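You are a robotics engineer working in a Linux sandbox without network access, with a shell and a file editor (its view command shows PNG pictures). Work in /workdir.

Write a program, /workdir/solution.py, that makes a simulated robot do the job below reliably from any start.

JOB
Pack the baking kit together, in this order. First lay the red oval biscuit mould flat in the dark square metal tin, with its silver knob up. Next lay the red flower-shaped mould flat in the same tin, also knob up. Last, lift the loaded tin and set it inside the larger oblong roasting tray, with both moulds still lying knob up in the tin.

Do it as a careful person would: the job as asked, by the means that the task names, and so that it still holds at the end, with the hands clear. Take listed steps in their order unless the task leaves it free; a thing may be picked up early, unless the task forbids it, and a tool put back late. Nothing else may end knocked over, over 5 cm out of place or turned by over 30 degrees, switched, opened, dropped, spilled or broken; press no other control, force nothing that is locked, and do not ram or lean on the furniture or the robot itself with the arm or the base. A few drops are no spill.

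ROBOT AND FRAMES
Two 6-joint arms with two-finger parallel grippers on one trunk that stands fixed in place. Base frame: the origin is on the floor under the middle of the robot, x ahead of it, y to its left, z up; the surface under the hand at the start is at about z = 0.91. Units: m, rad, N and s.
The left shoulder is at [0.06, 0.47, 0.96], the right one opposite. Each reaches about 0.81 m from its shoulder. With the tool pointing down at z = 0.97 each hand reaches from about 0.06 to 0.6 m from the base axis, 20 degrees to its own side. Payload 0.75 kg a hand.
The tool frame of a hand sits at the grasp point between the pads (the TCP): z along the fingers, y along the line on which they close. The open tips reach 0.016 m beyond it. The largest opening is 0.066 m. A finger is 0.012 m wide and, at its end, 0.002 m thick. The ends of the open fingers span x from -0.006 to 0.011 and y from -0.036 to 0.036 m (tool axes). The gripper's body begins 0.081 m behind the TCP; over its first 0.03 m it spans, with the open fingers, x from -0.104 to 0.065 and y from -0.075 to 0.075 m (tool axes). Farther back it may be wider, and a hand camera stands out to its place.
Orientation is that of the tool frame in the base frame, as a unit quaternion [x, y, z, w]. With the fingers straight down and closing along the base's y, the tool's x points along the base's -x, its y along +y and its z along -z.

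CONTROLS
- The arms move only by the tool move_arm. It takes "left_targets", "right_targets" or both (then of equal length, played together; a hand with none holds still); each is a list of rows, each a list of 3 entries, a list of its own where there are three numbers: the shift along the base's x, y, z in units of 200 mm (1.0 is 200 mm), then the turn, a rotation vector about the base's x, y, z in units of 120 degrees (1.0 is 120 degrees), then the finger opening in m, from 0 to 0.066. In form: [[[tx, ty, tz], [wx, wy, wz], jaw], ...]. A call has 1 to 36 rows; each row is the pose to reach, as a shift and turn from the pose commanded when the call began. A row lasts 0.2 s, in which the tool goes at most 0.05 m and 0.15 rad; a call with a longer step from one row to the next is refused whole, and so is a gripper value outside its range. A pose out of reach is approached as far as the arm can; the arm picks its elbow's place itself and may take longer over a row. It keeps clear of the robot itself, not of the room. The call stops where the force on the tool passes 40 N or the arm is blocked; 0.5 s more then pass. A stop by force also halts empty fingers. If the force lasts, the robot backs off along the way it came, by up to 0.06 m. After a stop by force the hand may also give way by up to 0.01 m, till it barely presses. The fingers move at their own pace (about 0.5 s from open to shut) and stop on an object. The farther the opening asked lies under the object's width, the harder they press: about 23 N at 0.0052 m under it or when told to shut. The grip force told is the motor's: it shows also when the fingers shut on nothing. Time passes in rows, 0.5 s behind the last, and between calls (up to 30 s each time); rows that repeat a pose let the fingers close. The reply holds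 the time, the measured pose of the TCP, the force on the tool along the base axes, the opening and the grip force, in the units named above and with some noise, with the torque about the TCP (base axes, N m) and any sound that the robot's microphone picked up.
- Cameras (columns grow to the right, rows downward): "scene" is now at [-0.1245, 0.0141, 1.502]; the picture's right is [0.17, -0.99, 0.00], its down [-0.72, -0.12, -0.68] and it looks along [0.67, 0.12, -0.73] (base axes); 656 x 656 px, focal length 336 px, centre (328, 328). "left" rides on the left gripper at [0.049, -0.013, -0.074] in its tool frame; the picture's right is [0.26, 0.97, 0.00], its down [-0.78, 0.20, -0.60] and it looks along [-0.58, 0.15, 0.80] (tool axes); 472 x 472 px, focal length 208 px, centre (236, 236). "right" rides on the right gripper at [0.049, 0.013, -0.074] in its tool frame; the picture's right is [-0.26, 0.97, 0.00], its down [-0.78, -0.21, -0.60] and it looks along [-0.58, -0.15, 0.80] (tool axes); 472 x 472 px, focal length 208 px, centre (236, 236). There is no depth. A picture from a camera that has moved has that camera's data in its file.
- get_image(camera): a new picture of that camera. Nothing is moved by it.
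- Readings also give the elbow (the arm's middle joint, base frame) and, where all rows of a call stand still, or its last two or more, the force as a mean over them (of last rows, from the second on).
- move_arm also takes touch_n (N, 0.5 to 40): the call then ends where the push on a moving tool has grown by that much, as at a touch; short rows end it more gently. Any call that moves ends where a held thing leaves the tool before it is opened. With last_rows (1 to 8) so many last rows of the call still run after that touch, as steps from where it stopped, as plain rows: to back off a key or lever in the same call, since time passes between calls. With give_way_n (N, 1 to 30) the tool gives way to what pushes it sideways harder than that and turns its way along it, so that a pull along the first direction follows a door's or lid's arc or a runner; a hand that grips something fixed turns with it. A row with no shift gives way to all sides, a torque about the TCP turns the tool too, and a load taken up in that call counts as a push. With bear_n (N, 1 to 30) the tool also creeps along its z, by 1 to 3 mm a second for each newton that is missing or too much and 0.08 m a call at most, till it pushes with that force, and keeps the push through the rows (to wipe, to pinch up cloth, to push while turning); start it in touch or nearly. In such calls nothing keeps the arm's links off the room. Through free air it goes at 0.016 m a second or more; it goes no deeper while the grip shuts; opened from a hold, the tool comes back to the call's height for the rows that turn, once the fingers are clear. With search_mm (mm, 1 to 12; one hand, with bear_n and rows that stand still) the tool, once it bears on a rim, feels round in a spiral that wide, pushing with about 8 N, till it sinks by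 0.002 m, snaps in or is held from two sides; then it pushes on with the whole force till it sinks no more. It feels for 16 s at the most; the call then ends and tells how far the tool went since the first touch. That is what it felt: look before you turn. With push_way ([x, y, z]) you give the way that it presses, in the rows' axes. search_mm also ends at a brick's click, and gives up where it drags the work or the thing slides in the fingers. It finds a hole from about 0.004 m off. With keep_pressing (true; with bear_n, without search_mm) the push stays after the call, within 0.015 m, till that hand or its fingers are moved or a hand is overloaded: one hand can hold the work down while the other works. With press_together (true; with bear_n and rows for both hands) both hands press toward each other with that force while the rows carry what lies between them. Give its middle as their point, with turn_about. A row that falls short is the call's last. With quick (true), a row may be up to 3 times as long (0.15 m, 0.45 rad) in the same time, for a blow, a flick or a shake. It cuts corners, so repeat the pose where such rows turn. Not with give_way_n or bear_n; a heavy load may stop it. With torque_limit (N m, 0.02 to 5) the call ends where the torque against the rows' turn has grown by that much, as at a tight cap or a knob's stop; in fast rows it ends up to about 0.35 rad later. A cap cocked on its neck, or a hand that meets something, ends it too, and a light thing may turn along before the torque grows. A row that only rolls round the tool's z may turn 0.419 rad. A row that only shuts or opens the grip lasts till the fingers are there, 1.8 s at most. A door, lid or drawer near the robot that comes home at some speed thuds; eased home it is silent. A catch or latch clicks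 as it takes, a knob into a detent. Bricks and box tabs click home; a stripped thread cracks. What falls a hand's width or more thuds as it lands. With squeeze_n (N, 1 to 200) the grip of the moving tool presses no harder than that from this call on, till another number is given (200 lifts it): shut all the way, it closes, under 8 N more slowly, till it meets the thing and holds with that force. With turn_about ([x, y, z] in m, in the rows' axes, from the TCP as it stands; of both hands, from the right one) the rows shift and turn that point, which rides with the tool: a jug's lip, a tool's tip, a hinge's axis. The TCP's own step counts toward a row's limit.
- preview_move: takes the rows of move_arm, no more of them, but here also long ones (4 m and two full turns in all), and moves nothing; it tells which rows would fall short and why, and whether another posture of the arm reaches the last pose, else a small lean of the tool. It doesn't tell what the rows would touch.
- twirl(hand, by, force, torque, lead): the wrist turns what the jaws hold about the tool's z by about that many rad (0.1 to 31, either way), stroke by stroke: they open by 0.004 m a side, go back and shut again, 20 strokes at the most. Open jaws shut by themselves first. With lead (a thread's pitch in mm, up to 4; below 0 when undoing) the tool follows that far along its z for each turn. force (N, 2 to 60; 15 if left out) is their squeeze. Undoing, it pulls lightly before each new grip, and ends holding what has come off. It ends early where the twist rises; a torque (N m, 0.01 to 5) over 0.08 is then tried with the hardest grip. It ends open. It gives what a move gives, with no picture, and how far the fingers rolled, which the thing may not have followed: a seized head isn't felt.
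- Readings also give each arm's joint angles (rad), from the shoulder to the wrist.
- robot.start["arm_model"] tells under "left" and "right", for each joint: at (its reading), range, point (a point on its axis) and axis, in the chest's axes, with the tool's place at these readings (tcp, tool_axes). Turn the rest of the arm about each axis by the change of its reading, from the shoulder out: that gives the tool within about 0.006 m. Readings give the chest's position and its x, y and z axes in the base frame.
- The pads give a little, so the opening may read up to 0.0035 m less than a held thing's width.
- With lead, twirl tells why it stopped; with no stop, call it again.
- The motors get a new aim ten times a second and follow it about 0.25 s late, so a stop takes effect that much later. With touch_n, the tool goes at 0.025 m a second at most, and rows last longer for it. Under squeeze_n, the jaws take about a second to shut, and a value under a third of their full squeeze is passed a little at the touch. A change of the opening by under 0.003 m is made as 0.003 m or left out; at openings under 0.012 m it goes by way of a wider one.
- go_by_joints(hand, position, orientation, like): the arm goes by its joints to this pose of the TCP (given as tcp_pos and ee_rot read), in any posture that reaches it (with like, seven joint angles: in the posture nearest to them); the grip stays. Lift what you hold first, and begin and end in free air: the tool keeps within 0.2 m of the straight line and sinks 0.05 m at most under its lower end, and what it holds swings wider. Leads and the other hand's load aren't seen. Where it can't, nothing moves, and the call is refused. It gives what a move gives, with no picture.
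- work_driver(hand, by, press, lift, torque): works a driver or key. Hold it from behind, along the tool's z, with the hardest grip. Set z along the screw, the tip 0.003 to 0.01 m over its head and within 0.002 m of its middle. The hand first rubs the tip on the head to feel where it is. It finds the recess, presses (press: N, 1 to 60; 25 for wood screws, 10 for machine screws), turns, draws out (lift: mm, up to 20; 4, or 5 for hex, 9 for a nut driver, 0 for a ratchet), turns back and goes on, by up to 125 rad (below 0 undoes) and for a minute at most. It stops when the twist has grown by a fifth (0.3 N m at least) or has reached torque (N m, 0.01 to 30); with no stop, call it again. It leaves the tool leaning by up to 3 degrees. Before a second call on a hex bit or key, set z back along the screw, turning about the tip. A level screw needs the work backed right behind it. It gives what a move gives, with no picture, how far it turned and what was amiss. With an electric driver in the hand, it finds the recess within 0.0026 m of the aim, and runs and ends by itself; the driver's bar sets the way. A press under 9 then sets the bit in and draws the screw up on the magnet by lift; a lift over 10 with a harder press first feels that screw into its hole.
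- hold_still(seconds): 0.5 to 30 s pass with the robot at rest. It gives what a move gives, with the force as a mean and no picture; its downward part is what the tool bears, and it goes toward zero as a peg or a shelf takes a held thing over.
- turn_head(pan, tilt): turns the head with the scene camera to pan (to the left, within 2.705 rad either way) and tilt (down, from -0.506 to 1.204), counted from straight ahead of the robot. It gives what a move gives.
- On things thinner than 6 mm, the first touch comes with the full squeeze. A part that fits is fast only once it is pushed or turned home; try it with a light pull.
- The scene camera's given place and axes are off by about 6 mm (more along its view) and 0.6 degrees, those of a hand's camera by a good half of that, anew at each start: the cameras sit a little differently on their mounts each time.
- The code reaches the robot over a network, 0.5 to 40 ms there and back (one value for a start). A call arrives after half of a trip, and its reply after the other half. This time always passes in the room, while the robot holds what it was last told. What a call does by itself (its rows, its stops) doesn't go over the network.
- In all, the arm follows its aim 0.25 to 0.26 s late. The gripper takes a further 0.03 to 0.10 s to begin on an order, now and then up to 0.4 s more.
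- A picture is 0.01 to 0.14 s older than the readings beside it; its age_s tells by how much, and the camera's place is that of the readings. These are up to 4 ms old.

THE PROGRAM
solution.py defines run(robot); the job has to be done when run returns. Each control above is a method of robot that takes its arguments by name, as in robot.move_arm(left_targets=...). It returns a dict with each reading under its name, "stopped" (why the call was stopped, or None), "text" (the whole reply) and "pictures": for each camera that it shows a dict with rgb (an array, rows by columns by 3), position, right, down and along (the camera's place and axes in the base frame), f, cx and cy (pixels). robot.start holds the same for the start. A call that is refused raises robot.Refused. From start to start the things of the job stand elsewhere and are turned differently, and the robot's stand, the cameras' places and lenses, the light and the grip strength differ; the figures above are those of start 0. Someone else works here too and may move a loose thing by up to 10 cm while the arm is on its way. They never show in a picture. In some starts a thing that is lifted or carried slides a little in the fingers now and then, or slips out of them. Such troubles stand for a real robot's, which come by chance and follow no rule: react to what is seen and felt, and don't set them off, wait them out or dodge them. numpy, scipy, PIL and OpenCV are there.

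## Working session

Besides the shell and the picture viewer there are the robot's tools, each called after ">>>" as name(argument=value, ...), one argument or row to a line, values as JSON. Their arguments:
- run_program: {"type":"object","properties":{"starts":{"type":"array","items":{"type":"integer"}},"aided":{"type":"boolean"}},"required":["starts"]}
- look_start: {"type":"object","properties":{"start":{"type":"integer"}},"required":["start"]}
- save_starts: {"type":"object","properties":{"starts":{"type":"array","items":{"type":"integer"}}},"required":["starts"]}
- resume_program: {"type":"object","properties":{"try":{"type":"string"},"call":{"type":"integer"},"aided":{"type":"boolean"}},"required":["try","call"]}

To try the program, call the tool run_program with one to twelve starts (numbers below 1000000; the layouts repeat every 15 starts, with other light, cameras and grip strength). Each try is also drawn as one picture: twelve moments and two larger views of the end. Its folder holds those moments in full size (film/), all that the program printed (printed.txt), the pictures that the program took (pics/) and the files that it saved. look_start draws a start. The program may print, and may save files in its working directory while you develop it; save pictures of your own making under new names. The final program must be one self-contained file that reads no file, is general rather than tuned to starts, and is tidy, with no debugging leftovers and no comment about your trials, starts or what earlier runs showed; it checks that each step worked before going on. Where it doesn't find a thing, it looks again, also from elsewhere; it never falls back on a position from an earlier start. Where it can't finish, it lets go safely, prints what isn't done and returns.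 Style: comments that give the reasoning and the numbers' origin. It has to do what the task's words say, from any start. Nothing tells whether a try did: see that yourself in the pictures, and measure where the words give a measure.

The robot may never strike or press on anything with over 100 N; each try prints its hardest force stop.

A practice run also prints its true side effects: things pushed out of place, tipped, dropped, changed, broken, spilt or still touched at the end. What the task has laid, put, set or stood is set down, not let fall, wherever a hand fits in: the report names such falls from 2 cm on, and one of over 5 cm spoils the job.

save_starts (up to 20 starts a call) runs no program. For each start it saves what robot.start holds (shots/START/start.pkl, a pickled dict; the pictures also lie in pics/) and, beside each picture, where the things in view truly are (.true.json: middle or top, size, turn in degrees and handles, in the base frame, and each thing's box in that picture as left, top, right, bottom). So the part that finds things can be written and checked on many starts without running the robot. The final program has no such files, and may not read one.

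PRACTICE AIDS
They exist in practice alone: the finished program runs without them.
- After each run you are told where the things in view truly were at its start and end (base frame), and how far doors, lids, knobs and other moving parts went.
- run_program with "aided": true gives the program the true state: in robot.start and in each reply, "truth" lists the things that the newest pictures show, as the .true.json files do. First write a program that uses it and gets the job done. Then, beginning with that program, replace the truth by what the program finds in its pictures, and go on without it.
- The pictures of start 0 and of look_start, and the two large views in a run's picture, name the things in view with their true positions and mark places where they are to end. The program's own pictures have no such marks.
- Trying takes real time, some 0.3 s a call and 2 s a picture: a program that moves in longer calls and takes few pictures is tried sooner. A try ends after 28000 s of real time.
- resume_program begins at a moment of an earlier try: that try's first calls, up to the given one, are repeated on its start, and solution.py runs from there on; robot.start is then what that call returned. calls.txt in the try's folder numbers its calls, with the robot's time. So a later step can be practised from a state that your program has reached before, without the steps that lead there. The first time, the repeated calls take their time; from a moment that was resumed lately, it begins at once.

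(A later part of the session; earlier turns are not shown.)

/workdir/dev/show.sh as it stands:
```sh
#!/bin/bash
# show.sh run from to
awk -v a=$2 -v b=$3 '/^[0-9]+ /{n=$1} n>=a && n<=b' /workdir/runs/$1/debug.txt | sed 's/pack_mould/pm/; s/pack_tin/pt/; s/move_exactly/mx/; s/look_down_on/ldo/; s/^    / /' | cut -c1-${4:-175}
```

>>> run_program(
  starts=[105,106,107,118],
  aided=false,
)

```text
start 105: the program ran to its end; ended at 467 s after 271 calls; force stops 1, the hardest at 44 N; side effects: oval biscuit mould doesn't lie flat; flower biscuit mould doesn't lie flat; picture: runs/015_start105/film.png
truly, at the start (base frame, m): oval biscuit mould middle [0.58, -0.007, 0.925], turned 123.0 degrees; brownie tray top [0.372, -0.155, 0.914], turned -82.0 degrees; flower biscuit mould middle [0.561, -0.224, 0.925], turned 77.0 degrees; brownie tray middle [0.372, -0.155, 0.93], turned -82.0 degrees; roasting tray top [0.38, 0.277, 0.914], turned 39.0 degrees; roasting tray middle [0.38, 0.277, 0.935], turned 39.0 degrees; bin liner roll middle [0.676, -0.129, 0.938], turned -122.0 degrees; spray trigger middle [0.74, -0.23, 1.123], turned to -0.0 degrees (shut 0.0, open 22.0); kitchen spray bottle middle [0.74, -0.263, 1.044], turned -90.0 degrees
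truly, at the end (base frame, m): oval biscuit mould middle [0.467, 0.086, 0.953], turned -173.0 degrees; brownie tray top [0.408, 0.115, 0.956], turned -15.0 degrees; flower biscuit mould middle [0.451, 0.033, 0.943], turned 169.0 degrees; brownie tray middle [0.411, 0.111, 0.971], turned -15.0 degrees; roasting tray top [0.379, 0.279, 0.914], turned 39.0 degrees; roasting tray middle [0.379, 0.279, 0.935], turned 39.0 degrees; window top drawer middle [0.452, -0.539, 0.768], slid to 0.0 (shut 0.0, open 0.42)
truly, parts that move: spray trigger turns from 0 (shut) to 22 (open) degrees: -0 at the start, -0 to -0 on the way, -0 at the end; window top drawer slides from 0 (shut) to 420 (open) mm: 0 at the start, 0 to 0 on the way, 0 at the end; extractor wall switch turns from -9 (shut) to 9 (open) degrees: -9 at the start, -9 to -9 on the way, -9 at the end; soap plunger slides from 0 (shut) to 14 (open) mm: -0 at the start, -0 to -0 on the way, -0 at the end; left cupboard right door turns from 0 (shut) to 100 (open) degrees: 0 at the start, 0 to 0 on the way, 0 at the end; back door socket right switch turns from -9 (shut) to 9 (open) degrees: -9 at the start, -9 to -9 on the way, -9 at the end; back door socket left switch turns from -9 (shut) to 9 (open) degrees: -9 at the start, -9 to -9 on the way, -9 at the end
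134 Setback: the tin doesn't go into the tray.
158 Setback: the tin isn't where it was.
172 Setback: the tin isn't where it was.
186 Setback: the tin isn't where it was.
200 Setback: the tin isn't where it was.
214 Setback: the tin isn't where it was.
228 Setback: the tin isn't where it was.
242 Setback: the tin isn't where it was.
256 Setback: the tin isn't where it was.
270 Setback: the tin isn't where it was.
271 Not in place: oval mould, flower mould, tin

start 106: the program ran to its end; ended at 158 s after 103 calls; force stops 0; side effects: none; picture: runs/015_start106/film.png
truly, at the start (base frame, m): oval biscuit mould middle [0.569, -0.071, 0.925], turned 107.0 degrees; brownie tray top [0.324, -0.232, 0.914], turned 170.0 degrees; flower biscuit mould middle [0.553, -0.386, 0.925], turned 163.0 degrees; brownie tray middle [0.324, -0.232, 0.93], turned 170.0 degrees; roasting tray top [0.373, 0.105, 0.914], turned 96.0 degrees; gate key middle [0.705, 0.386, 0.911], turned -125.0 degrees; shed key middle [0.731, 0.459, 0.911], turned -70.0 degrees; small white bowl middle [0.72, 0.298, 0.933], turned -90.0 degrees; roasting tray middle [0.373, 0.105, 0.935], turned 96.0 degrees; spray trigger middle [0.74, -0.28, 1.123], turned to -0.0 degrees (shut 0.0, open 22.0); bin liner roll middle [0.676, -0.179, 0.938], turned -122.0 degrees; kitchen spray bottle middle [0.74, -0.313, 1.044], turned -90.0 degrees; dog brush middle [0.8, 0.44, 0.935], turned -96.0 degrees; back door socket left switch middle [0.831, 0.373, 1.109], turned to -9.0 degrees (shut -9.0, open 9.0); back door socket right switch middle [0.831, 0.355, 1.109], turned to -9.0 degrees (shut -9.0, open 9.0)
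truly, at the end (base frame, m): oval biscuit mould middle [0.42, 0.148, 0.933], turned 110.0 degrees; brownie tray top [0.382, 0.111, 0.918], turned -175.0 degrees; flower biscuit mould middle [0.352, 0.071, 0.933], turned -148.0 degrees; brownie tray middle [0.382, 0.111, 0.934], turned -175.0 degrees; roasting tray top [0.373, 0.105, 0.914], turned 96.0 degrees; window top drawer middle [0.452, -0.589, 0.768], slid to 0.0 (shut 0.0, open 0.42)
truly, parts that move: spray trigger turns from 0 (shut) to 22 (open) degrees: -0 at the start, -0 to -0 on the way, -0 at the end; back door socket left switch turns from -9 (shut) to 9 (open) degrees: -9 at the start, -9 to -9 on the way, -9 at the end; back door socket right switch turns from -9 (shut) to 9 (open) degrees: -9 at the start, -9 to -9 on the way, -9 at the end; window top drawer slides from 0 (shut) to 420 (open) mm: 0 at the start, 0 to 0 on the way, 0 at the end; extractor wall switch turns from -9 (shut) to 9 (open) degrees: -9 at the start, -9 to -9 on the way, -9 at the end; soap plunger slides from 0 (shut) to 14 (open) mm: -0 at the start, -0 to -0 on the way, -0 at the end
103 The kit is packed.

start 107: the program ran to its end; ended at 201 s after 128 calls; force stops 0; side effects: none; picture: runs/015_start107/film.png
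truly, at the start (base frame, m): oval biscuit mould middle [0.598, -0.168, 0.925], turned 179.0 degrees; brownie tray top [0.388, -0.277, 0.914], turned -49.0 degrees; flower biscuit mould middle [0.653, -0.336, 0.925], turned 123.0 degrees; brownie tray middle [0.388, -0.277, 0.93], turned -49.0 degrees; roasting tray top [0.463, 0.165, 0.914], turned 148.0 degrees; roasting tray middle [0.463, 0.165, 0.935], turned 148.0 degrees; spray trigger middle [0.79, -0.28, 1.123], turned to -0.0 degrees (shut 0.0, open 22.0); bin liner roll middle [0.726, -0.179, 0.938], turned -122.0 degrees; kitchen spray bottle middle [0.79, -0.313, 1.044], turned -90.0 degrees
truly, at the end (base frame, m): oval biscuit mould middle [0.536, 0.17, 0.933], turned -168.0 degrees; brownie tray top [0.484, 0.153, 0.918], turned -31.0 degrees; flower biscuit mould middle [0.448, 0.141, 0.933], turned 168.0 degrees; brownie tray middle [0.484, 0.153, 0.934], turned -31.0 degrees; roasting tray top [0.463, 0.165, 0.914], turned 148.0 degrees; window top drawer middle [0.502, -0.589, 0.768], slid to 0.0 (shut 0.0, open 0.42)
truly, parts that move: spray trigger turns from 0 (shut) to 22 (open) degrees: -0 at the start, -0 to -0 on the way, -0 at the end; window top drawer slides from 0 (shut) to 420 (open) mm: 0 at the start, 0 to 0 on the way, 0 at the end; soap plunger slides from 0 (shut) to 14 (open) mm: -0 at the start, -0 to -0 on the way, -0 at the end; window second drawer slides from 0 (shut) to 420 (open) mm: 0 at the start, 0 to 0 on the way, 0 at the end; extractor wall switch turns from -9 (shut) to 9 (open) degrees: -9 at the start, -9 to -9 on the way, -9 at the end
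42 Setback: the flower mould has been moved.
128 The kit is packed.

start 118: the program ran to its end; ended at 320 s after 200 calls; force stops 9, the hardest at 48 N; side effects: none; picture: runs/015_start118/film.png
truly, at the start (base frame, m): oval biscuit mould middle [0.572, 0.017, 0.925], turned -109.0 degrees; brownie tray top [0.43, -0.159, 0.914], turned -172.0 degrees; flower biscuit mould middle [0.592, -0.252, 0.925], turned -102.0 degrees; brownie tray middle [0.43, -0.159, 0.93], turned -172.0 degrees; roasting tray top [0.33, 0.169, 0.914], turned 91.0 degrees; roasting tray middle [0.33, 0.169, 0.935], turned 91.0 degrees; bin liner roll middle [0.676, -0.129, 0.938], turned -122.0 degrees; spray trigger middle [0.74, -0.23, 1.123], turned to -0.0 degrees (shut 0.0, open 22.0); kitchen spray bottle middle [0.74, -0.263, 1.044], turned -90.0 degrees
truly, at the end (base frame, m): oval biscuit mould middle [0.417, -0.112, 0.929], turned -140.0 degrees; brownie tray top [0.451, -0.154, 0.914], turned -170.0 degrees; flower biscuit mould middle [0.488, -0.174, 0.929], turned -85.0 degrees; brownie tray middle [0.451, -0.154, 0.93], turned -170.0 degrees; roasting tray top [0.33, 0.169, 0.914], turned 91.0 degrees; window top drawer middle [0.452, -0.539, 0.768], slid to 0.0 (shut 0.0, open 0.42)
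truly, parts that move: spray trigger turns from 0 (shut) to 22 (open) degrees: -0 at the start, -0 to -0 on the way, -0 at the end; window top drawer slides from 0 (shut) to 420 (open) mm: 0 at the start, 0 to 0 on the way, 0 at the end; extractor wall switch turns from -9 (shut) to 9 (open) degrees: -9 at the start, -9 to -9 on the way, -9 at the end; soap plunger slides from 0 (shut) to 14 (open) mm: -0 at the start, -0 to -0 on the way, -0 at the end; window second drawer slides from 0 (shut) to 420 (open) mm: 0 at the start, 0 to 0 on the way, 0 at the end
27 Setback: the left arm stopped: stopped in row 2 (left hand): the force on the tool passed its limit at 40 N (the readings are from after the stop); the commanded pose is now the measured one.
100 Setback: the right hand is empty.
112 Setback: the right arm stopped: stopped in row 4 (right hand): the force on the tool passed its limit at 46 N (the readings are from after the stop); the commanded pose is now the measured one.
123 Setback: the right arm stopped: stopped in row 4 (right hand): the force on the tool passed its limit at 44 N (the readings are from after the stop); the commanded pose is now the measured one.
138 Setback: the right arm stopped: stopped in row 2 (right hand): the force on the tool passed its limit at 40 N (the readings are from after the stop); the commanded pose is now the measured one.
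149 Setback: the right arm stopped: stopped in row 4 (right hand): the force on the tool passed its limit at 48 N (the readings are from after the stop); the commanded pose is now the measured one.
160 Setback: the right arm stopped: stopped in row 4 (right hand): the force on the tool passed its limit at 48 N (the readings are from after the stop); the commanded pose is now the measured one.
175 Setback: the right arm stopped: stopped in row 2 (right hand): the force on the tool passed its limit at 40 N (the readings are from after the stop); the commanded pose is now the measured one.
186 Setback: the right arm stopped: stopped in row 4 (right hand): the force on the tool passed its limit at 47 N (the readings are from after the stop); the commanded pose is now the measured one.
197 Setback: the right arm stopped: stopped in row 4 (right hand): the force on the tool passed its limit at 43 N (the readings are from after the stop); the commanded pose is now the measured one.
200 Not in place: tin
```

View /workdir/runs/015_start105/film.png

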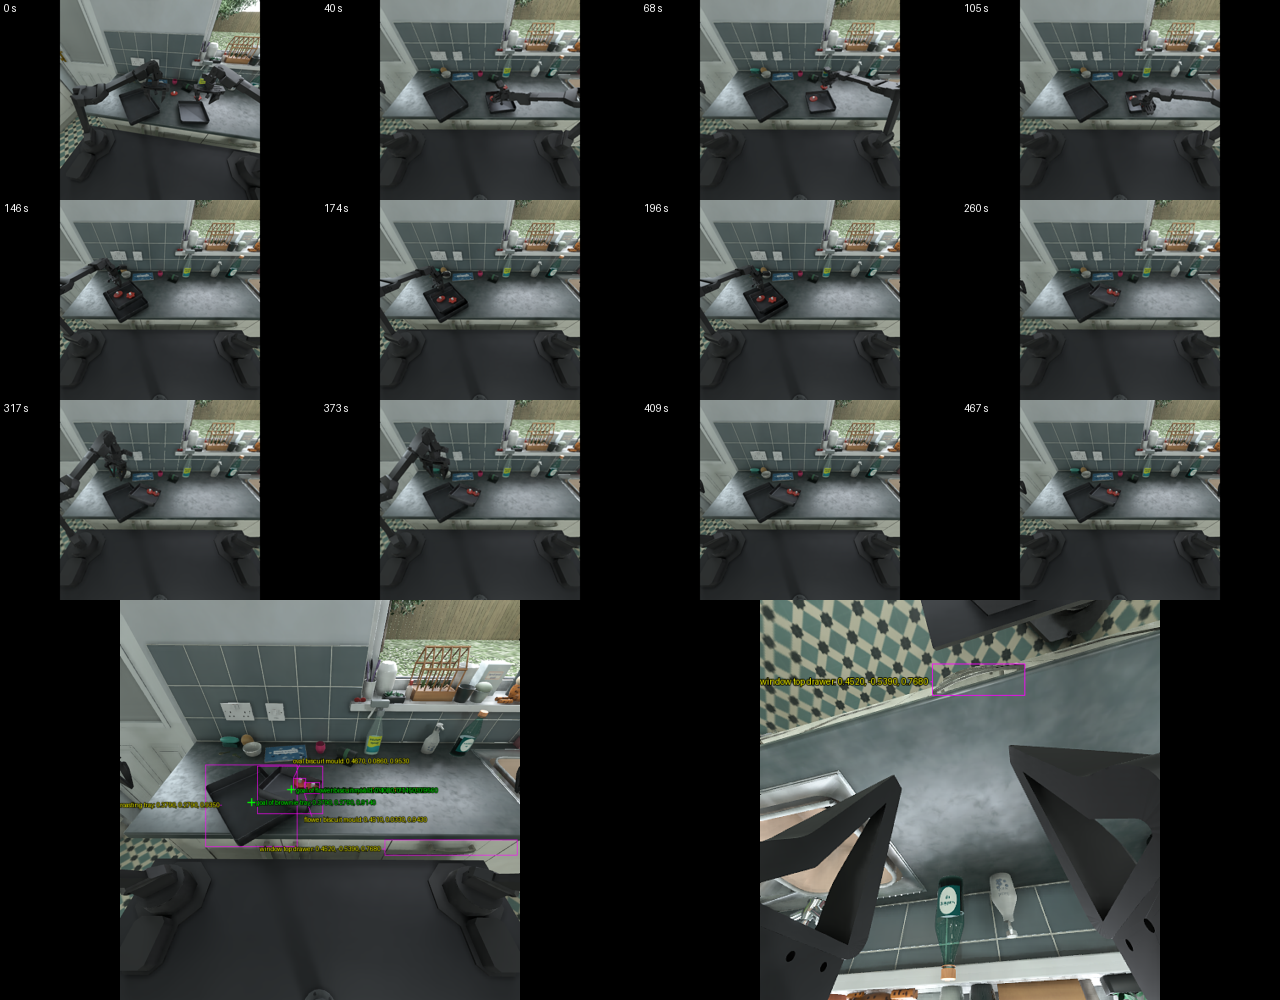

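```bash
cd /workdir; dev/show.sh 015_start105 58 160 190
```

```text
58 PIC scene survey/overview
 fit tray 0.98 [0.99 0.97 0.97 0.99] at [379 274 908] yaw 39 tilt 0.2 moved [3 2 -2] [0.2 -0.1 0.6] 
 fit tin 0.97 [1.   0.99 0.91 0.99] at [369 -155 909] yaw 8 tilt 0.1 moved [0 1 -1] [-0.0 0.1 1.8] 
 fit tin 0.46 [0.23 0.36 0.58 0.63] at [309 -158 915] yaw 3 tilt 0.5 moved [-5 2 5] [0.3 -0.3 0.5] 
 fit tin 0.96 [1.   0.97 0.9  0.99] at [367 -155 911] yaw 8 tilt 0.4 moved [23 1 1] [0.2 0.3 -0.8] 
 fit tin 0.95 [1.   0.95 0.89 0.99] at [372 -156 906] yaw 8 tilt 0.3 moved [-34 -8 -4] [-0.0 -0.3 -3.5] 
 fit tin 0.28 [0.3  0.12 0.41 0.24] at [309 -27 915] yaw 0 tilt 0.3 moved [-5 -1 5] [-0.1 -0.3 0.1] 
 mould o0.85 f1.90 up 1 at [404 -111 915] tilt 0.9  
 mould o2.14 f0.76 up 1 at [347 -187 912] tilt 0.2  
59 t97 r set_tin/grip_tin/ldo/hover 20 by [12 380 -43] [-2.2 1.0 98.2] at [272 -212 1090] gap 66.1 F [-6 -9 -6] 
60 PIC right set_tin/grip_tin/ldo/look
 fit tin 0.90 [0.85 0.98 0.76 0.99] at [374 -149 908] yaw 7 tilt 1.5 moved [6 5 -2] [1.2 0.9 -0.9] 
 fit tin 0.87 [0.84 0.98 0.67 0.99] at [374 -149 908] yaw 7 tilt 1.6 moved [0 0 0] [0.1 0.1 -0.0] 
61 t99 r set_tin/grip_tin 4 by [5 48 -92] [7.8 -4.3 -0.5] at [278 -163 1001] gap 29.9 F [2 0 5] 
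62 t100 r set_tin/grip_tin/mx 3 by [-2 -1 -22] [-0.2 0.5 -0.4] at [277 -163 979] gap 29.9 F [1 0 6] 
63 PIC scene set_tin/grip_tin/follow_pans/overview
 fit tin 0.93 [1.   0.97 0.84  nan  nan] at [369 -155 910] yaw 8 tilt 0.0 moved [1 0 0] [-0.0 0.0 0.0] 
64 t103 r set_tin/grip_tin/grip 4 by [0 -1 -32] [-0.1 0.2 0.4] at [275 -164 946] gap 29.9 F [0 0 5] 
65 t104 r set_tin/grip_tin/grip/mx 2 by [1 -1 -9] [0.1 -0.1 0.0] at [276 -162 938] gap 29.9 F [1 2 7] 
66 t105 r set_tin/grip_tin/grip/set_jaw 4 by [0 0 0] [0.0 0.0 0.0] at [276 -163 936] gap 3.2 F [1 3 9] 
67 t107 r set_tin/lift_tin/carry_tin/steer_tin/mx 5 by [0 0 77] [0.0 -0.0 -0.0] at [275 -163 994] gap 3.2 F [  1   1 -12] 
68 t108 r set_tin/lift_tin/carry_tin/steer_tin/mx 2 by [1 0 19] [2.0 -1.6 -0.0] at [275 -163 1014] gap 3.2 F [  2   3 -10] 
69 PIC scene set_tin/lift_tin/carry_tin/fit_held_tin/overview
 fit tin 0.95 [0.86 0.96 1.    nan  nan] at [370 -154 989] yaw 9 tilt 0.4 moved [3 0 1] [-0.2 0.0 0.3] 
70 t113 r set_tin/carry_tin/steer_tin/mx 12 by [-60 176 -1] [0.4 -0.2 21.5] at [219 11 1020] gap 3.2 F [ -7 -20 -10] 
71 t114 r set_tin/carry_tin/steer_tin/mx 2 by [-4 3 -7] [-1.6 0.3 0.5] at [215 14 1014] gap 3.2 F [ -6 -20 -10] 
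72 PIC scene set_tin/carry_tin/fit_held_tin/overview
 fit tin 0.85 [0.96 0.52 1.    nan  nan] at [301 60 987] yaw 30 tilt 0.2 moved [1 -1 0] [-0.2 -0.0 -0.2] 
73 t116 l set_tin/hand_over/grip_tin/ldo/hover/measure_mount 2 by [0 0 0] [1.4 -0.1 -0.1] at [261 594 1125] gap 66.1 F [6 5 8] 
74 PIC left set_tin/hand_over/grip_tin/ldo/hover/measure_mount
75 t118 l set_tin/hand_over/grip_tin/ldo/hover/measure_mount 6 by [0 0 0] [0.3 0.1 28.5] at [261 593 1124] gap 66.1 F [6 2 1] 
76 PIC left set_tin/hand_over/grip_tin/ldo/hover/measure_mount
77 t123 l set_tin/hand_over/grip_tin/ldo/hover 18 by [95 -436 39] [-1.4 -6.6 -88.0] at [356 157 1163] gap 66.1 F [-12  15 -15] 
78 PIC left set_tin/hand_over/grip_tin/ldo/look
 fit tin 0.84 [0.96 0.92 0.45 0.98] at [326 64 975] yaw 32 tilt 5.4 moved [26 4 -13] [1.6 -5.2 2.2] 
 fit tin 0.89 [0.98 0.92 0.65 0.98] at [329 60 973] yaw 32 tilt 5.9 moved [3 -4 -2] [2.3 0.6 0.4] 
79 t124 l set_tin/hand_over/grip_tin 4 by [42 -60 -91] [0.7 1.6 1.8] at [397 98 1070] gap 29.9 F [-15  17  -9] 
80 t125 l set_tin/hand_over/grip_tin/mx 2 by [1 -1 -16] [-0.6 -0.3 0.4] at [399 93 1044] gap 29.9 F [ 13 -14   7] 
81 t126 l set_tin/hand_over/grip_tin/mx 2 by [-1 4 11] [-0.4 -1.0 0.0] at [399 95 1045] gap 29.9 F [ 12 -12   1] 
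82 t127 l set_tin/hand_over/grip_tin/mx 2 by [-2 3 9] [-0.6 -0.5 -0.1] at [397 98 1056] gap 29.9 F [ 18 -20   8] 
83 t128 l set_tin/hand_over/grip_tin/grip 4 by [0 -1 -34] [0.1 0.4 -0.2] at [396 98 1023] gap 29.9 F [ 16 -20   5] 
84 t129 l set_tin/hand_over/grip_tin/grip/mx 2 by [1 0 -11] [0.0 -0.3 0.3] at [397 98 1013] gap 29.9 F [ 17 -19   4] 
85 t131 l set_tin/hand_over/grip_tin/grip/set_jaw 4 by [0 0 0] [0.0 0.0 0.0] at [396 98 1013] gap 3.8 F [ 8 -9  0] 
86 t132 l set_tin/hand_over 2 by [0 0 15] [0.0 0.0 0.0] at [395 99 1026] gap 4.9 F [ -8   6 -13] 
87 t133 r set_tin/hand_over/set_jaw 4 by [0 0 0] [0.0 0.0 0.0] at [216 15 1013] gap 29.6 F [2 3 2] 
88 t135 r set_tin/hand_over/rise/mx 4 by [0 0 60] [0.0 0.0 0.0] at [216 15 1078] gap 29.6 F [ -6 -20 -11] 
89 t140 r set_tin/hand_over/park 24 by [44 -605 42] [-4.3 10.5 -119.4] at [257 -588 1125] gap 29.6 F [-6  5 -8] 
90 t141 l set_tin/lift_tin/carry_tin/steer_tin/mx 2 by [0 0 -15] [0.0 -0.0 0.0] at [398 101 1011] gap 3.8 F [ 15 -16   2] 
91 PIC scene set_tin/lift_tin/carry_tin/fit_held_tin/overview
 fit tin 0.95 [0.83 0.71 0.98 0.99 0.99] at [306 58 983] yaw 33 tilt 0.8 moved [3 -3 -2] [0.8 -0.1 2.2] 
92 t146 l set_tin/carry_tin/steer_tin/mx 14 by [55 214 2] [-0.8 0.1 5.4] at [455 315 1015] gap 3.8 F [17 -8 -1] 
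93 PIC scene set_tin/carry_tin/fit_held_tin/overview
 fit tin 0.91 [0.66 0.98 0.74 1.   0.96] at [372 255 986] yaw 40 tilt 1.3 moved [5 -9 -4] [0.1 -1.4 1.9] 
94 t149 l set_tin/carry_tin/steer_tin/mx 2 by [-2 8 -2] [0.5 1.2 -1.6] at [452 322 1014] gap 3.8 F [11 -5 -5] 
95 PIC scene set_tin/carry_tin/fit_held_tin/overview
 fit tin 0.92 [0.86 0.99 0.84 0.85 0.95] at [367 262 988] yaw 39 tilt 1.0 moved [2 -1 -1] [-0.5 -0.5 0.2] 
96 t151 l set_tin/lower_tin/steer_tin/mx 4 by [1 1 -59] [0.9 0.5 -0.4] at [450 326 973] gap 3.5 F [1 0 3] 
97 t152 l set_tin/lower_tin/steer_tin/mx 2 by [3 -2 -18] [1.0 1.8 -0.3] at [452 324 953] gap 3.5 F [-7  3 -2] 
98 PIC scene set_tin/lower_tin/fit_held_tin/overview
 fit tin 0.70 [0.19 0.77 0.89 0.77 0.71] at [369 266 913] yaw 39 tilt 8.5 moved [4 2 -14] [5.9 -6.1 0.5] 
99 t155 l set_tin/lift_tin/carry_tin/steer_tin/mx 4 by [0 0 60] [0.0 0.0 -0.0] at [453 323 995] gap 3.5 F [  0  -1 -11] 
100 t156 l set_tin/lift_tin/carry_tin/steer_tin/mx 2 by [-2 1 18] [-0.8 -2.0 0.3] at [453 323 1011] gap 3.5 F [  3  -1 -11] 
101 PIC scene set_tin/lift_tin/carry_tin/fit_held_tin/overview
 fit tin 0.88 [ nan 0.91 0.69  nan 0.96] at [365 265 986] yaw 38 tilt 0.6 moved [-1 1 1] [-0.9 -0.7 -0.2] 
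102 t158 l set_tin/carry_tin/steer_tin/mx 2 by [-7 8 2] [0.6 0.2 0.3] at [448 329 1018] gap 3.5 F [18 -7 -1] 
103 t159 l set_tin/carry_tin/steer_tin/mx 2 by [-2 2 -5] [0.6 0.5 0.1] at [444 331 1014] gap 3.5 F [18 -6  0] 
104 PIC scene set_tin/carry_tin/fit_held_tin/overview
 fit tin 0.89 [0.99 0.67 0.87 0.94 0.95] at [359 274 985] yaw 39 tilt 0.4 moved [3 0 -3] [0.3 -0.2 -0.1] 
105 t162 l set_tin/lower_tin/steer_tin/mx 4 by [1 1 -59] [-0.3 0.2 0.0] at [442 334 970] gap 3.5 F [ 3 -2  2] 
106 t163 l set_tin/lower_tin/steer_tin/mx 2 by [2 -2 -14] [0.2 2.0 -0.1] at [443 332 957] gap 3.5 F [-4  1  1] 
107 PIC scene set_tin/lower_tin/fit_held_tin/overview
 fit tin 0.72 [0.55 0.58 0.94 0.85 0.7 ] at [362 274 915] yaw 39 tilt 9.1 moved [5 0 -15] [5.9 -6.4 0.8] 
108 t166 l set_tin/lift_tin/carry_tin/steer_tin/mx 4 by [0 0 57] [0.0 0.0 0.0] at [444 332 996] gap 3.5 F [  1  -1 -11] 
109 t167 l set_tin/lift_tin/carry_tin/steer_tin/mx 2 by [-1 0 18] [-0.5 -2.5 -0.2] at [445 333 1012] gap 3.5 F [10 -3 -7] 
110 PIC scene set_tin/lift_tin/carry_tin/fit_held_tin/overview
 fit tin 0.89 [0.98 0.71 0.85 0.94 0.95] at [360 275 984] yaw 39 tilt 0.3 moved [2 1 -2] [0.0 0.2 0.1] 
111 t170 l set_tin/carry_tin/steer_tin/mx 2 by [15 -19 1] [-0.1 -0.3 0.1] at [458 315 1028] gap 3.5 F [-15   6 -10] 
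112 t171 l set_tin/carry_tin/steer_tin/mx 2 by [2 -2 -15] [0.7 2.3 0.1] at [461 314 1013] gap 3.5 F [-16   7  -9] 
113 PIC scene set_tin/carry_tin/fit_held_tin/overview
 fit tin 0.90 [0.85 0.92 0.76 1.   0.95] at [374 257 986] yaw 38 tilt 0.1 moved [0 2 0] [-0.3 0.2 -0.7] 
114 t173 l set_tin/lower_tin/steer_tin/mx 4 by [0 -1 -58] [0.1 0.0 0.6] at [461 311 961] gap 3.5 F [1 1 2] 
115 t174 l set_tin/lower_tin/steer_tin/mx 2 by [-1 1 -6] [0.1 0.3 0.1] at [460 312 954] gap 3.5 F [1 0 3] 
116 PIC scene set_tin/lower_tin/fit_held_tin/overview
 fit tin 0.57 [ 0.31  0.62  0.95 -0.5   0.68] at [381 256 912] yaw 39 tilt 9.9 moved [8 1 -17] [7.6 -6.5 0.6] 
117 t177 l set_tin/lift_tin/carry_tin/steer_tin/mx 4 by [0 0 58] [0.0 -0.0 -0.0] at [459 312 993] gap 3.5 F [  0   0 -10] 
118 t178 l set_tin/lift_tin/carry_tin/steer_tin/mx 2 by [1 1 20] [-0.8 -2.3 -0.1] at [462 311 1011] gap 3.5 F [  5  -3 -11] 
119 PIC scene set_tin/lift_tin/carry_tin/fit_held_tin/overview
 fit tin 0.88 [0.57 0.88 0.69 1.   0.96] at [377 254 984] yaw 39 tilt 0.3 moved [2 1 -1] [-0.3 -0.8 0.1] 
120 t181 l set_tin/carry_tin/steer_tin/mx 2 by [-18 20 2] [0.2 0.3 -0.1] at [445 331 1019] gap 3.5 F [18 -7  0] 
121 t182 l set_tin/carry_tin/steer_tin/mx 2 by [-1 -1 -6] [0.4 0.8 -0.1] at [444 332 1018] gap 3.5 F [12 -4 -1] 
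122 t183 l set_tin/carry_tin/steer_tin/mx 2 by [0 -1 -5] [0.3 0.5 -0.1] at [442 332 1016] gap 3.5 F [10 -3  3] 
123 PIC scene set_tin/carry_tin/fit_held_tin/overview
 fit tin 0.91 [0.98 0.78 0.88 0.93 0.96] at [359 274 987] yaw 39 tilt 0.4 moved [2 0 -2] [0.4 0.4 0.3] 
124 t185 l set_tin/lower_tin/steer_tin/mx 4 by [2 1 -61] [-0.4 -0.1 -0.1] at [443 331 964] gap 3.5 F [-1 -1  2] 
125 t186 l set_tin/lower_tin/steer_tin/mx 2 by [2 1 -9] [0.3 1.1 0.1] at [444 332 955] gap 3.5 F [-4 -1  1] 
126 PIC scene set_tin/lower_tin/fit_held_tin/overview
 fit tin 0.68 [0.06 0.66 0.96 0.77 0.69] at [363 274 914] yaw 39 tilt 9.1 moved [5 0 -15] [7.1 -5.9 0.7] 
127 t189 l set_tin/lift_tin/carry_tin/steer_tin/mx 4 by [0 0 58] [0.0 0.0 -0.0] at [444 332 994] gap 3.5 F [  2  -2 -11] 
128 t190 l set_tin/lift_tin/carry_tin/steer_tin/mx 2 by [0 0 19] [-0.7 -2.4 0.1] at [445 333 1011] gap 3.5 F [  4  -1 -10] 
129 PIC scene set_tin/lift_tin/carry_tin/fit_held_tin/overview
 fit tin 0.83 [0.97 0.44 0.83 0.91 0.96] at [361 275 983] yaw 39 tilt 0.9 moved [2 1 -2] [0.5 0.2 0.2] 
130 t193 l set_tin/carry_tin/steer_tin/mx 2 by [14 -20 2] [-0.7 -0.5 -0.5] at [459 315 1030] gap 3.5 F [-15   7 -11] 
131 t194 l set_tin/carry_tin/steer_tin/mx 2 by [0 -2 -17] [0.4 2.4 -0.2] at [460 312 1016] gap 3.5 F [-7  3 -2] 
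132 PIC scene set_tin/carry_tin/fit_held_tin/overview
 fit tin 0.89 [0.67 0.9  0.75 1.   0.96] at [373 255 990] yaw 38 tilt 0.9 moved [-1 2 0] [-0.6 0.4 -0.5] 
133 t196 l set_tin/lower_tin/steer_tin/mx 4 by [1 0 -61] [0.9 -0.2 0.4] at [462 312 958] gap 3.5 F [1 0 2] 
134 PIC scene set_tin/lower_tin/fit_held_tin/overview
 fit tin 0.65 [ 0.85  0.73  0.88 -0.31  0.6 ] at [379 254 916] yaw 39 tilt 9.1 moved [5 -1 -16] [6.1 -7.0 0.4] 
PRINT Setback: the tin doesn't go into the tray.
135 t199 l let_go/rise/mx 3 by [0 0 48] [0.0 0.0 0.0] at [460 312 987] gap 3.5 F [-1  2 -9] 
136 t200 l let_go/rise/mx 2 by [2 0 19] [-0.8 -1.9 0.1] at [463 312 1000] gap 3.5 F [  4  -2 -12] 
137 t203 l let_go 14 by [-66 -213 6] [-0.5 -3.0 -4.9] at [396 100 1022] gap 3.5 F [-13  16 -10] 
138 t205 l let_go/set_down/mx 8 by [1 -1 -74] [0.7 2.3 -0.0] at [399 93 974] gap 2.9 F [ 8 -8 24] 
139 t206 l let_go/set_down/mx 3 by [-2 5 -25] [2.5 1.8 -0.0] at [399 93 968] gap 2.9 F [ 6 -6 34] 
140 t208 l let_go/set_down/mx 3 by [-2 5 -20] [2.7 1.9 -0.0] at [398 94 967] gap 3.2 F [-4  4 38] 
141 t209 l let_go/set_down/mx 2 by [-2 5 -19] [2.5 1.8 -0.0] at [399 93 968] gap 3.2 F [ 5 -6  3] stopped in row 2 (left hand): the force on the tool passed its limit at 44 N (the readings a
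142 t210 l let_go/set_jaw 4 by [0 0 0] [0.0 0.0 0.0] at [399 94 967] gap 28.1 F [-3  4 -2] 
143 t211 l survey/park/rise/mx 4 by [0 0 48] [0.0 0.0 0.0] at [398 92 1009] gap 28.1 F [-5  5 -6] 
144 t212 l survey/park/rise/mx 2 by [1 1 7] [-0.2 -0.6 0.1] at [400 94 1013] gap 28.1 F [-3  2 -7] 
145 t216 l survey/park 18 by [-139 496 108] [2.8 6.5 58.9] at [260 589 1137] gap 28.1 F [ -8  -7 -10] 
147 PIC scene survey/overview
 fit tray 0.75 [0.99 0.99 0.81 0.23] at [377 274 910] yaw 38 tilt 0.1 moved [1 6 0] [0.0 -0.1 0.4] 
 fit tin 0.41 [0.61 0.05 0.22 0.79] at [681 381 910] yaw 13 tilt 0.0 moved [2 -5 0] [-0.0 -0.0 -1.5] 
 fit tin 0.31 [0.34 0.49 0.26 0.16] at [619 174 910] yaw 9 tilt 0.1 moved [-1 2 0] [-0.1 0.1 0.2] 
 fit tin 0.37 [0.36 0.14 0.29 0.75] at [766 403 911] yaw 16 tilt 0.4 moved [-1 1 1] [0.2 -0.3 0.6] 
 fit tin 0.34 [0.89 0.33 0.08 0.14] at [674 -123 909] yaw -3 tilt 0.2 moved [-2 0 -1] [-0.2 0.0 0.2] 
 fit tin 0.23 [ 0.32  0.47  0.26 -0.06] at [563 87 911] yaw -18 tilt 0.5 moved [4 3 1] [-0.1 0.5 0.4] 
 mould o4.18 f3.88 up 0 at [477 71 913] tilt 0.4  
 mould o2.02 f2.22 up 1 at [472 30 909] tilt 0.5  
 mould o1.47 f2.03 up 1 at [490 88 913] tilt 1.1  
148 t224 l survey/inspect_load/ldo/hover 11 by [89 -287 -47] [0.4 2.1 -44.2] at [347 307 1090] gap 66.1 F [-9  6 -6] 
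149 PIC left survey/inspect_load/ldo/look
 fit tray 0.86 [1.   0.97 0.99 0.53] at [402 300 912] yaw 38 tilt 5.3 moved [24 25 2] [4.2 -3.1 0.0] 
 fit tray 0.87 [1.   0.98 0.99 0.55] at [400 299 910] yaw 38 tilt 6.8 moved [-2 -1 -1] [1.2 -1.0 -0.2] 
150 t227 l survey/inspect_load/hover 8 by [107 -203 -21] [-7.0 -17.0 0.3] at [456 102 1066] gap 66.1 F [-15  17  -9] 
151 PIC left survey/inspect_load/look
 mould o3.37 f3.80 up 1 at [451 57 946] tilt 4.4  
 mould o1.55 f0.51 up 1 at [442 15 927] tilt 16.7  
 mould o0.64 f1.87 up 1 at [460 70 939] tilt 16.6  
 mould o2.31 f3.03 up 0 at [783 -44 915] tilt 16.2  
 fit tin 0.06 [0.06 0.06 0.02 0.07] at [459 47 931] yaw 113 tilt 16.5 moved [8 4 2] [0.2 -0.1 -4.2] 
 fit tin 0.33 [ nan  nan  nan 0.33] at [377 251 991] yaw 37 tilt 16.4 moved [-1 2 0] [-0.0 -0.0 -1.0] 
 fit tin 0.33 [ nan  nan  nan 0.33] at [377 251 991] yaw 37 tilt 16.4 moved [-1 2 0] [-0.0 -0.0 -1.0] 
152 t233 l survey/inspect_load/park 18 by [-196 488 55] [-0.2 18.3 43.5] at [259 588 1124] gap 66.1 F [ -6  -6 -10] 
153 t236 l lay_mould/pick_mould/ldo/hover 13 by [98 -348 50] [9.1 7.6 -34.6] at [355 247 1171] gap 66.1 F [-8  7 -7]  left hand out of reach, approached as far as the arm can: row 13 (row 13
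154 PIC left lay_mould/pick_mould/ldo/look
 fit tin 0.43 [0.04 1.   0.31 0.29] at [375 278 996] yaw 42 tilt 17.4 moved [-2 27 5] [2.0 -1.2 4.4] 
 fit tin 0.45 [0.02 0.97 0.33 0.29] at [376 277 994] yaw 42 tilt 17.7 moved [1 -1 -2] [0.4 -0.2 0.1] 
155 t238 l lay_mould/pick_mould/ldo/hover 5 by [-19 -10 19] [-2.5 -7.9 21.5] at [343 232 1179] gap 66.1 F [ 6 -5  0] 
156 PIC left lay_mould/pick_mould/ldo/look
 fit tin 0.41 [-0.01  0.97  0.24  0.32] at [370 267 997] yaw 43 tilt 18.3 moved [-7 16 6] [2.5 -0.3 5.0] 
 fit tin 0.45 [0.06 0.98 0.27 0.39] at [371 268 998] yaw 43 tilt 19.2 moved [1 1 1] [0.9 0.4 0.0] 
157 t241 l lay_mould/pick_mould/ldo/hover 9 by [25 20 -23] [-0.4 10.7 -44.4] at [360 256 1169] gap 66.1 F [-9  7 -7] 
158 PIC left lay_mould/pick_mould/ldo/look
 fit tin 0.33 [0.01 0.81 0.04 0.14] at [364 271 995] yaw 42 tilt 16.4 moved [-14 21 4] [0.5 -0.8 4.7] 
 fit tin 0.41 [0.11 1.   0.3  0.17] at [378 284 997] yaw 42 tilt 16.6 moved [14 12 1] [0.1 0.1 0.1] 
PRINT Setback: the tin isn't where it was.
159 t244 l survey/park 12 by [-100 334 -48] [-5.3 -7.7 56.9] at [263 591 1119] gap 66.1 F [4 1 4] 
```

```bash
cd /workdir; cat dev/zt.py; cat dev/marks.py; python dev/zt.py 015_start105:95 015_start105:98 015_start105:107 015_start105:116
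```

```text
import sys,pickle,cv2,numpy as np
sys.path.insert(0,'dev'); from viz import *
# zt.py run:n run:n ...  zoom round the tray
ims=[]
for a in sys.argv[1:]:
    r,n=a.split(':'); n=int(n); log=pickle.load(open('runs/'+r+'/log.pkl','rb'))
    (c,p),=log[n][2]['pictures'].items(); im=cv2.imdecode(p['rgb'],1)
    if c=='scene':
        for k in range(n,-1,-1):
            t=[t for t in log[k][2].get('truth') or [] if t['name']=='roasting tray']
            if t: break
        u=proj(p,(t[0].get('centre') or t[0]['top']) if t else [.38,.1,.93])[0].astype(int)
        im=cv2.resize(im[u[1]-68:u[1]+68,u[0]-84:u[0]+84],None,fx=3.5,fy=3.5,interpolation=cv2.INTER_CUBIC)
    im=(255*(im/255.)**.6).astype(np.uint8); cv2.putText(im,a,(5,22),0,.7,(255,255,0),2); ims.append(im)
sheet(ims,2 if len(ims)<=4 else 3,'/tmp/a.png')
import sys,pickle,cv2,numpy as np
d=pickle.load(open(sys.argv[1]+'/marks.pkl','rb')); ns=[int(a) for a in sys.argv[2:]] or sorted(d)
ims=[]
for n in ns:
    im=cv2.imdecode(d[n],1)
    if im.shape[0]>600: im=cv2.resize(im[170:460,130:530],None,fx=1.18,fy=1.18); im=np.pad(im,((0,472-im.shape[0]),(0,0),(0,0)))
    im=(255*(im/255.)**.7).astype(np.uint8); cv2.putText(im,str(n),(5,22),0,.8,(0,255,255),2); ims.append(im[:472,:472])
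c=min(4,len(ims)) if len(ims)!=4 else 2
while len(ims)%c: ims.append(ims[0]*0)
cv2.imwrite('/tmp/a.png',np.vstack([np.hstack(ims[i:i+c]) for i in range(0,len(ims),c)]))
```

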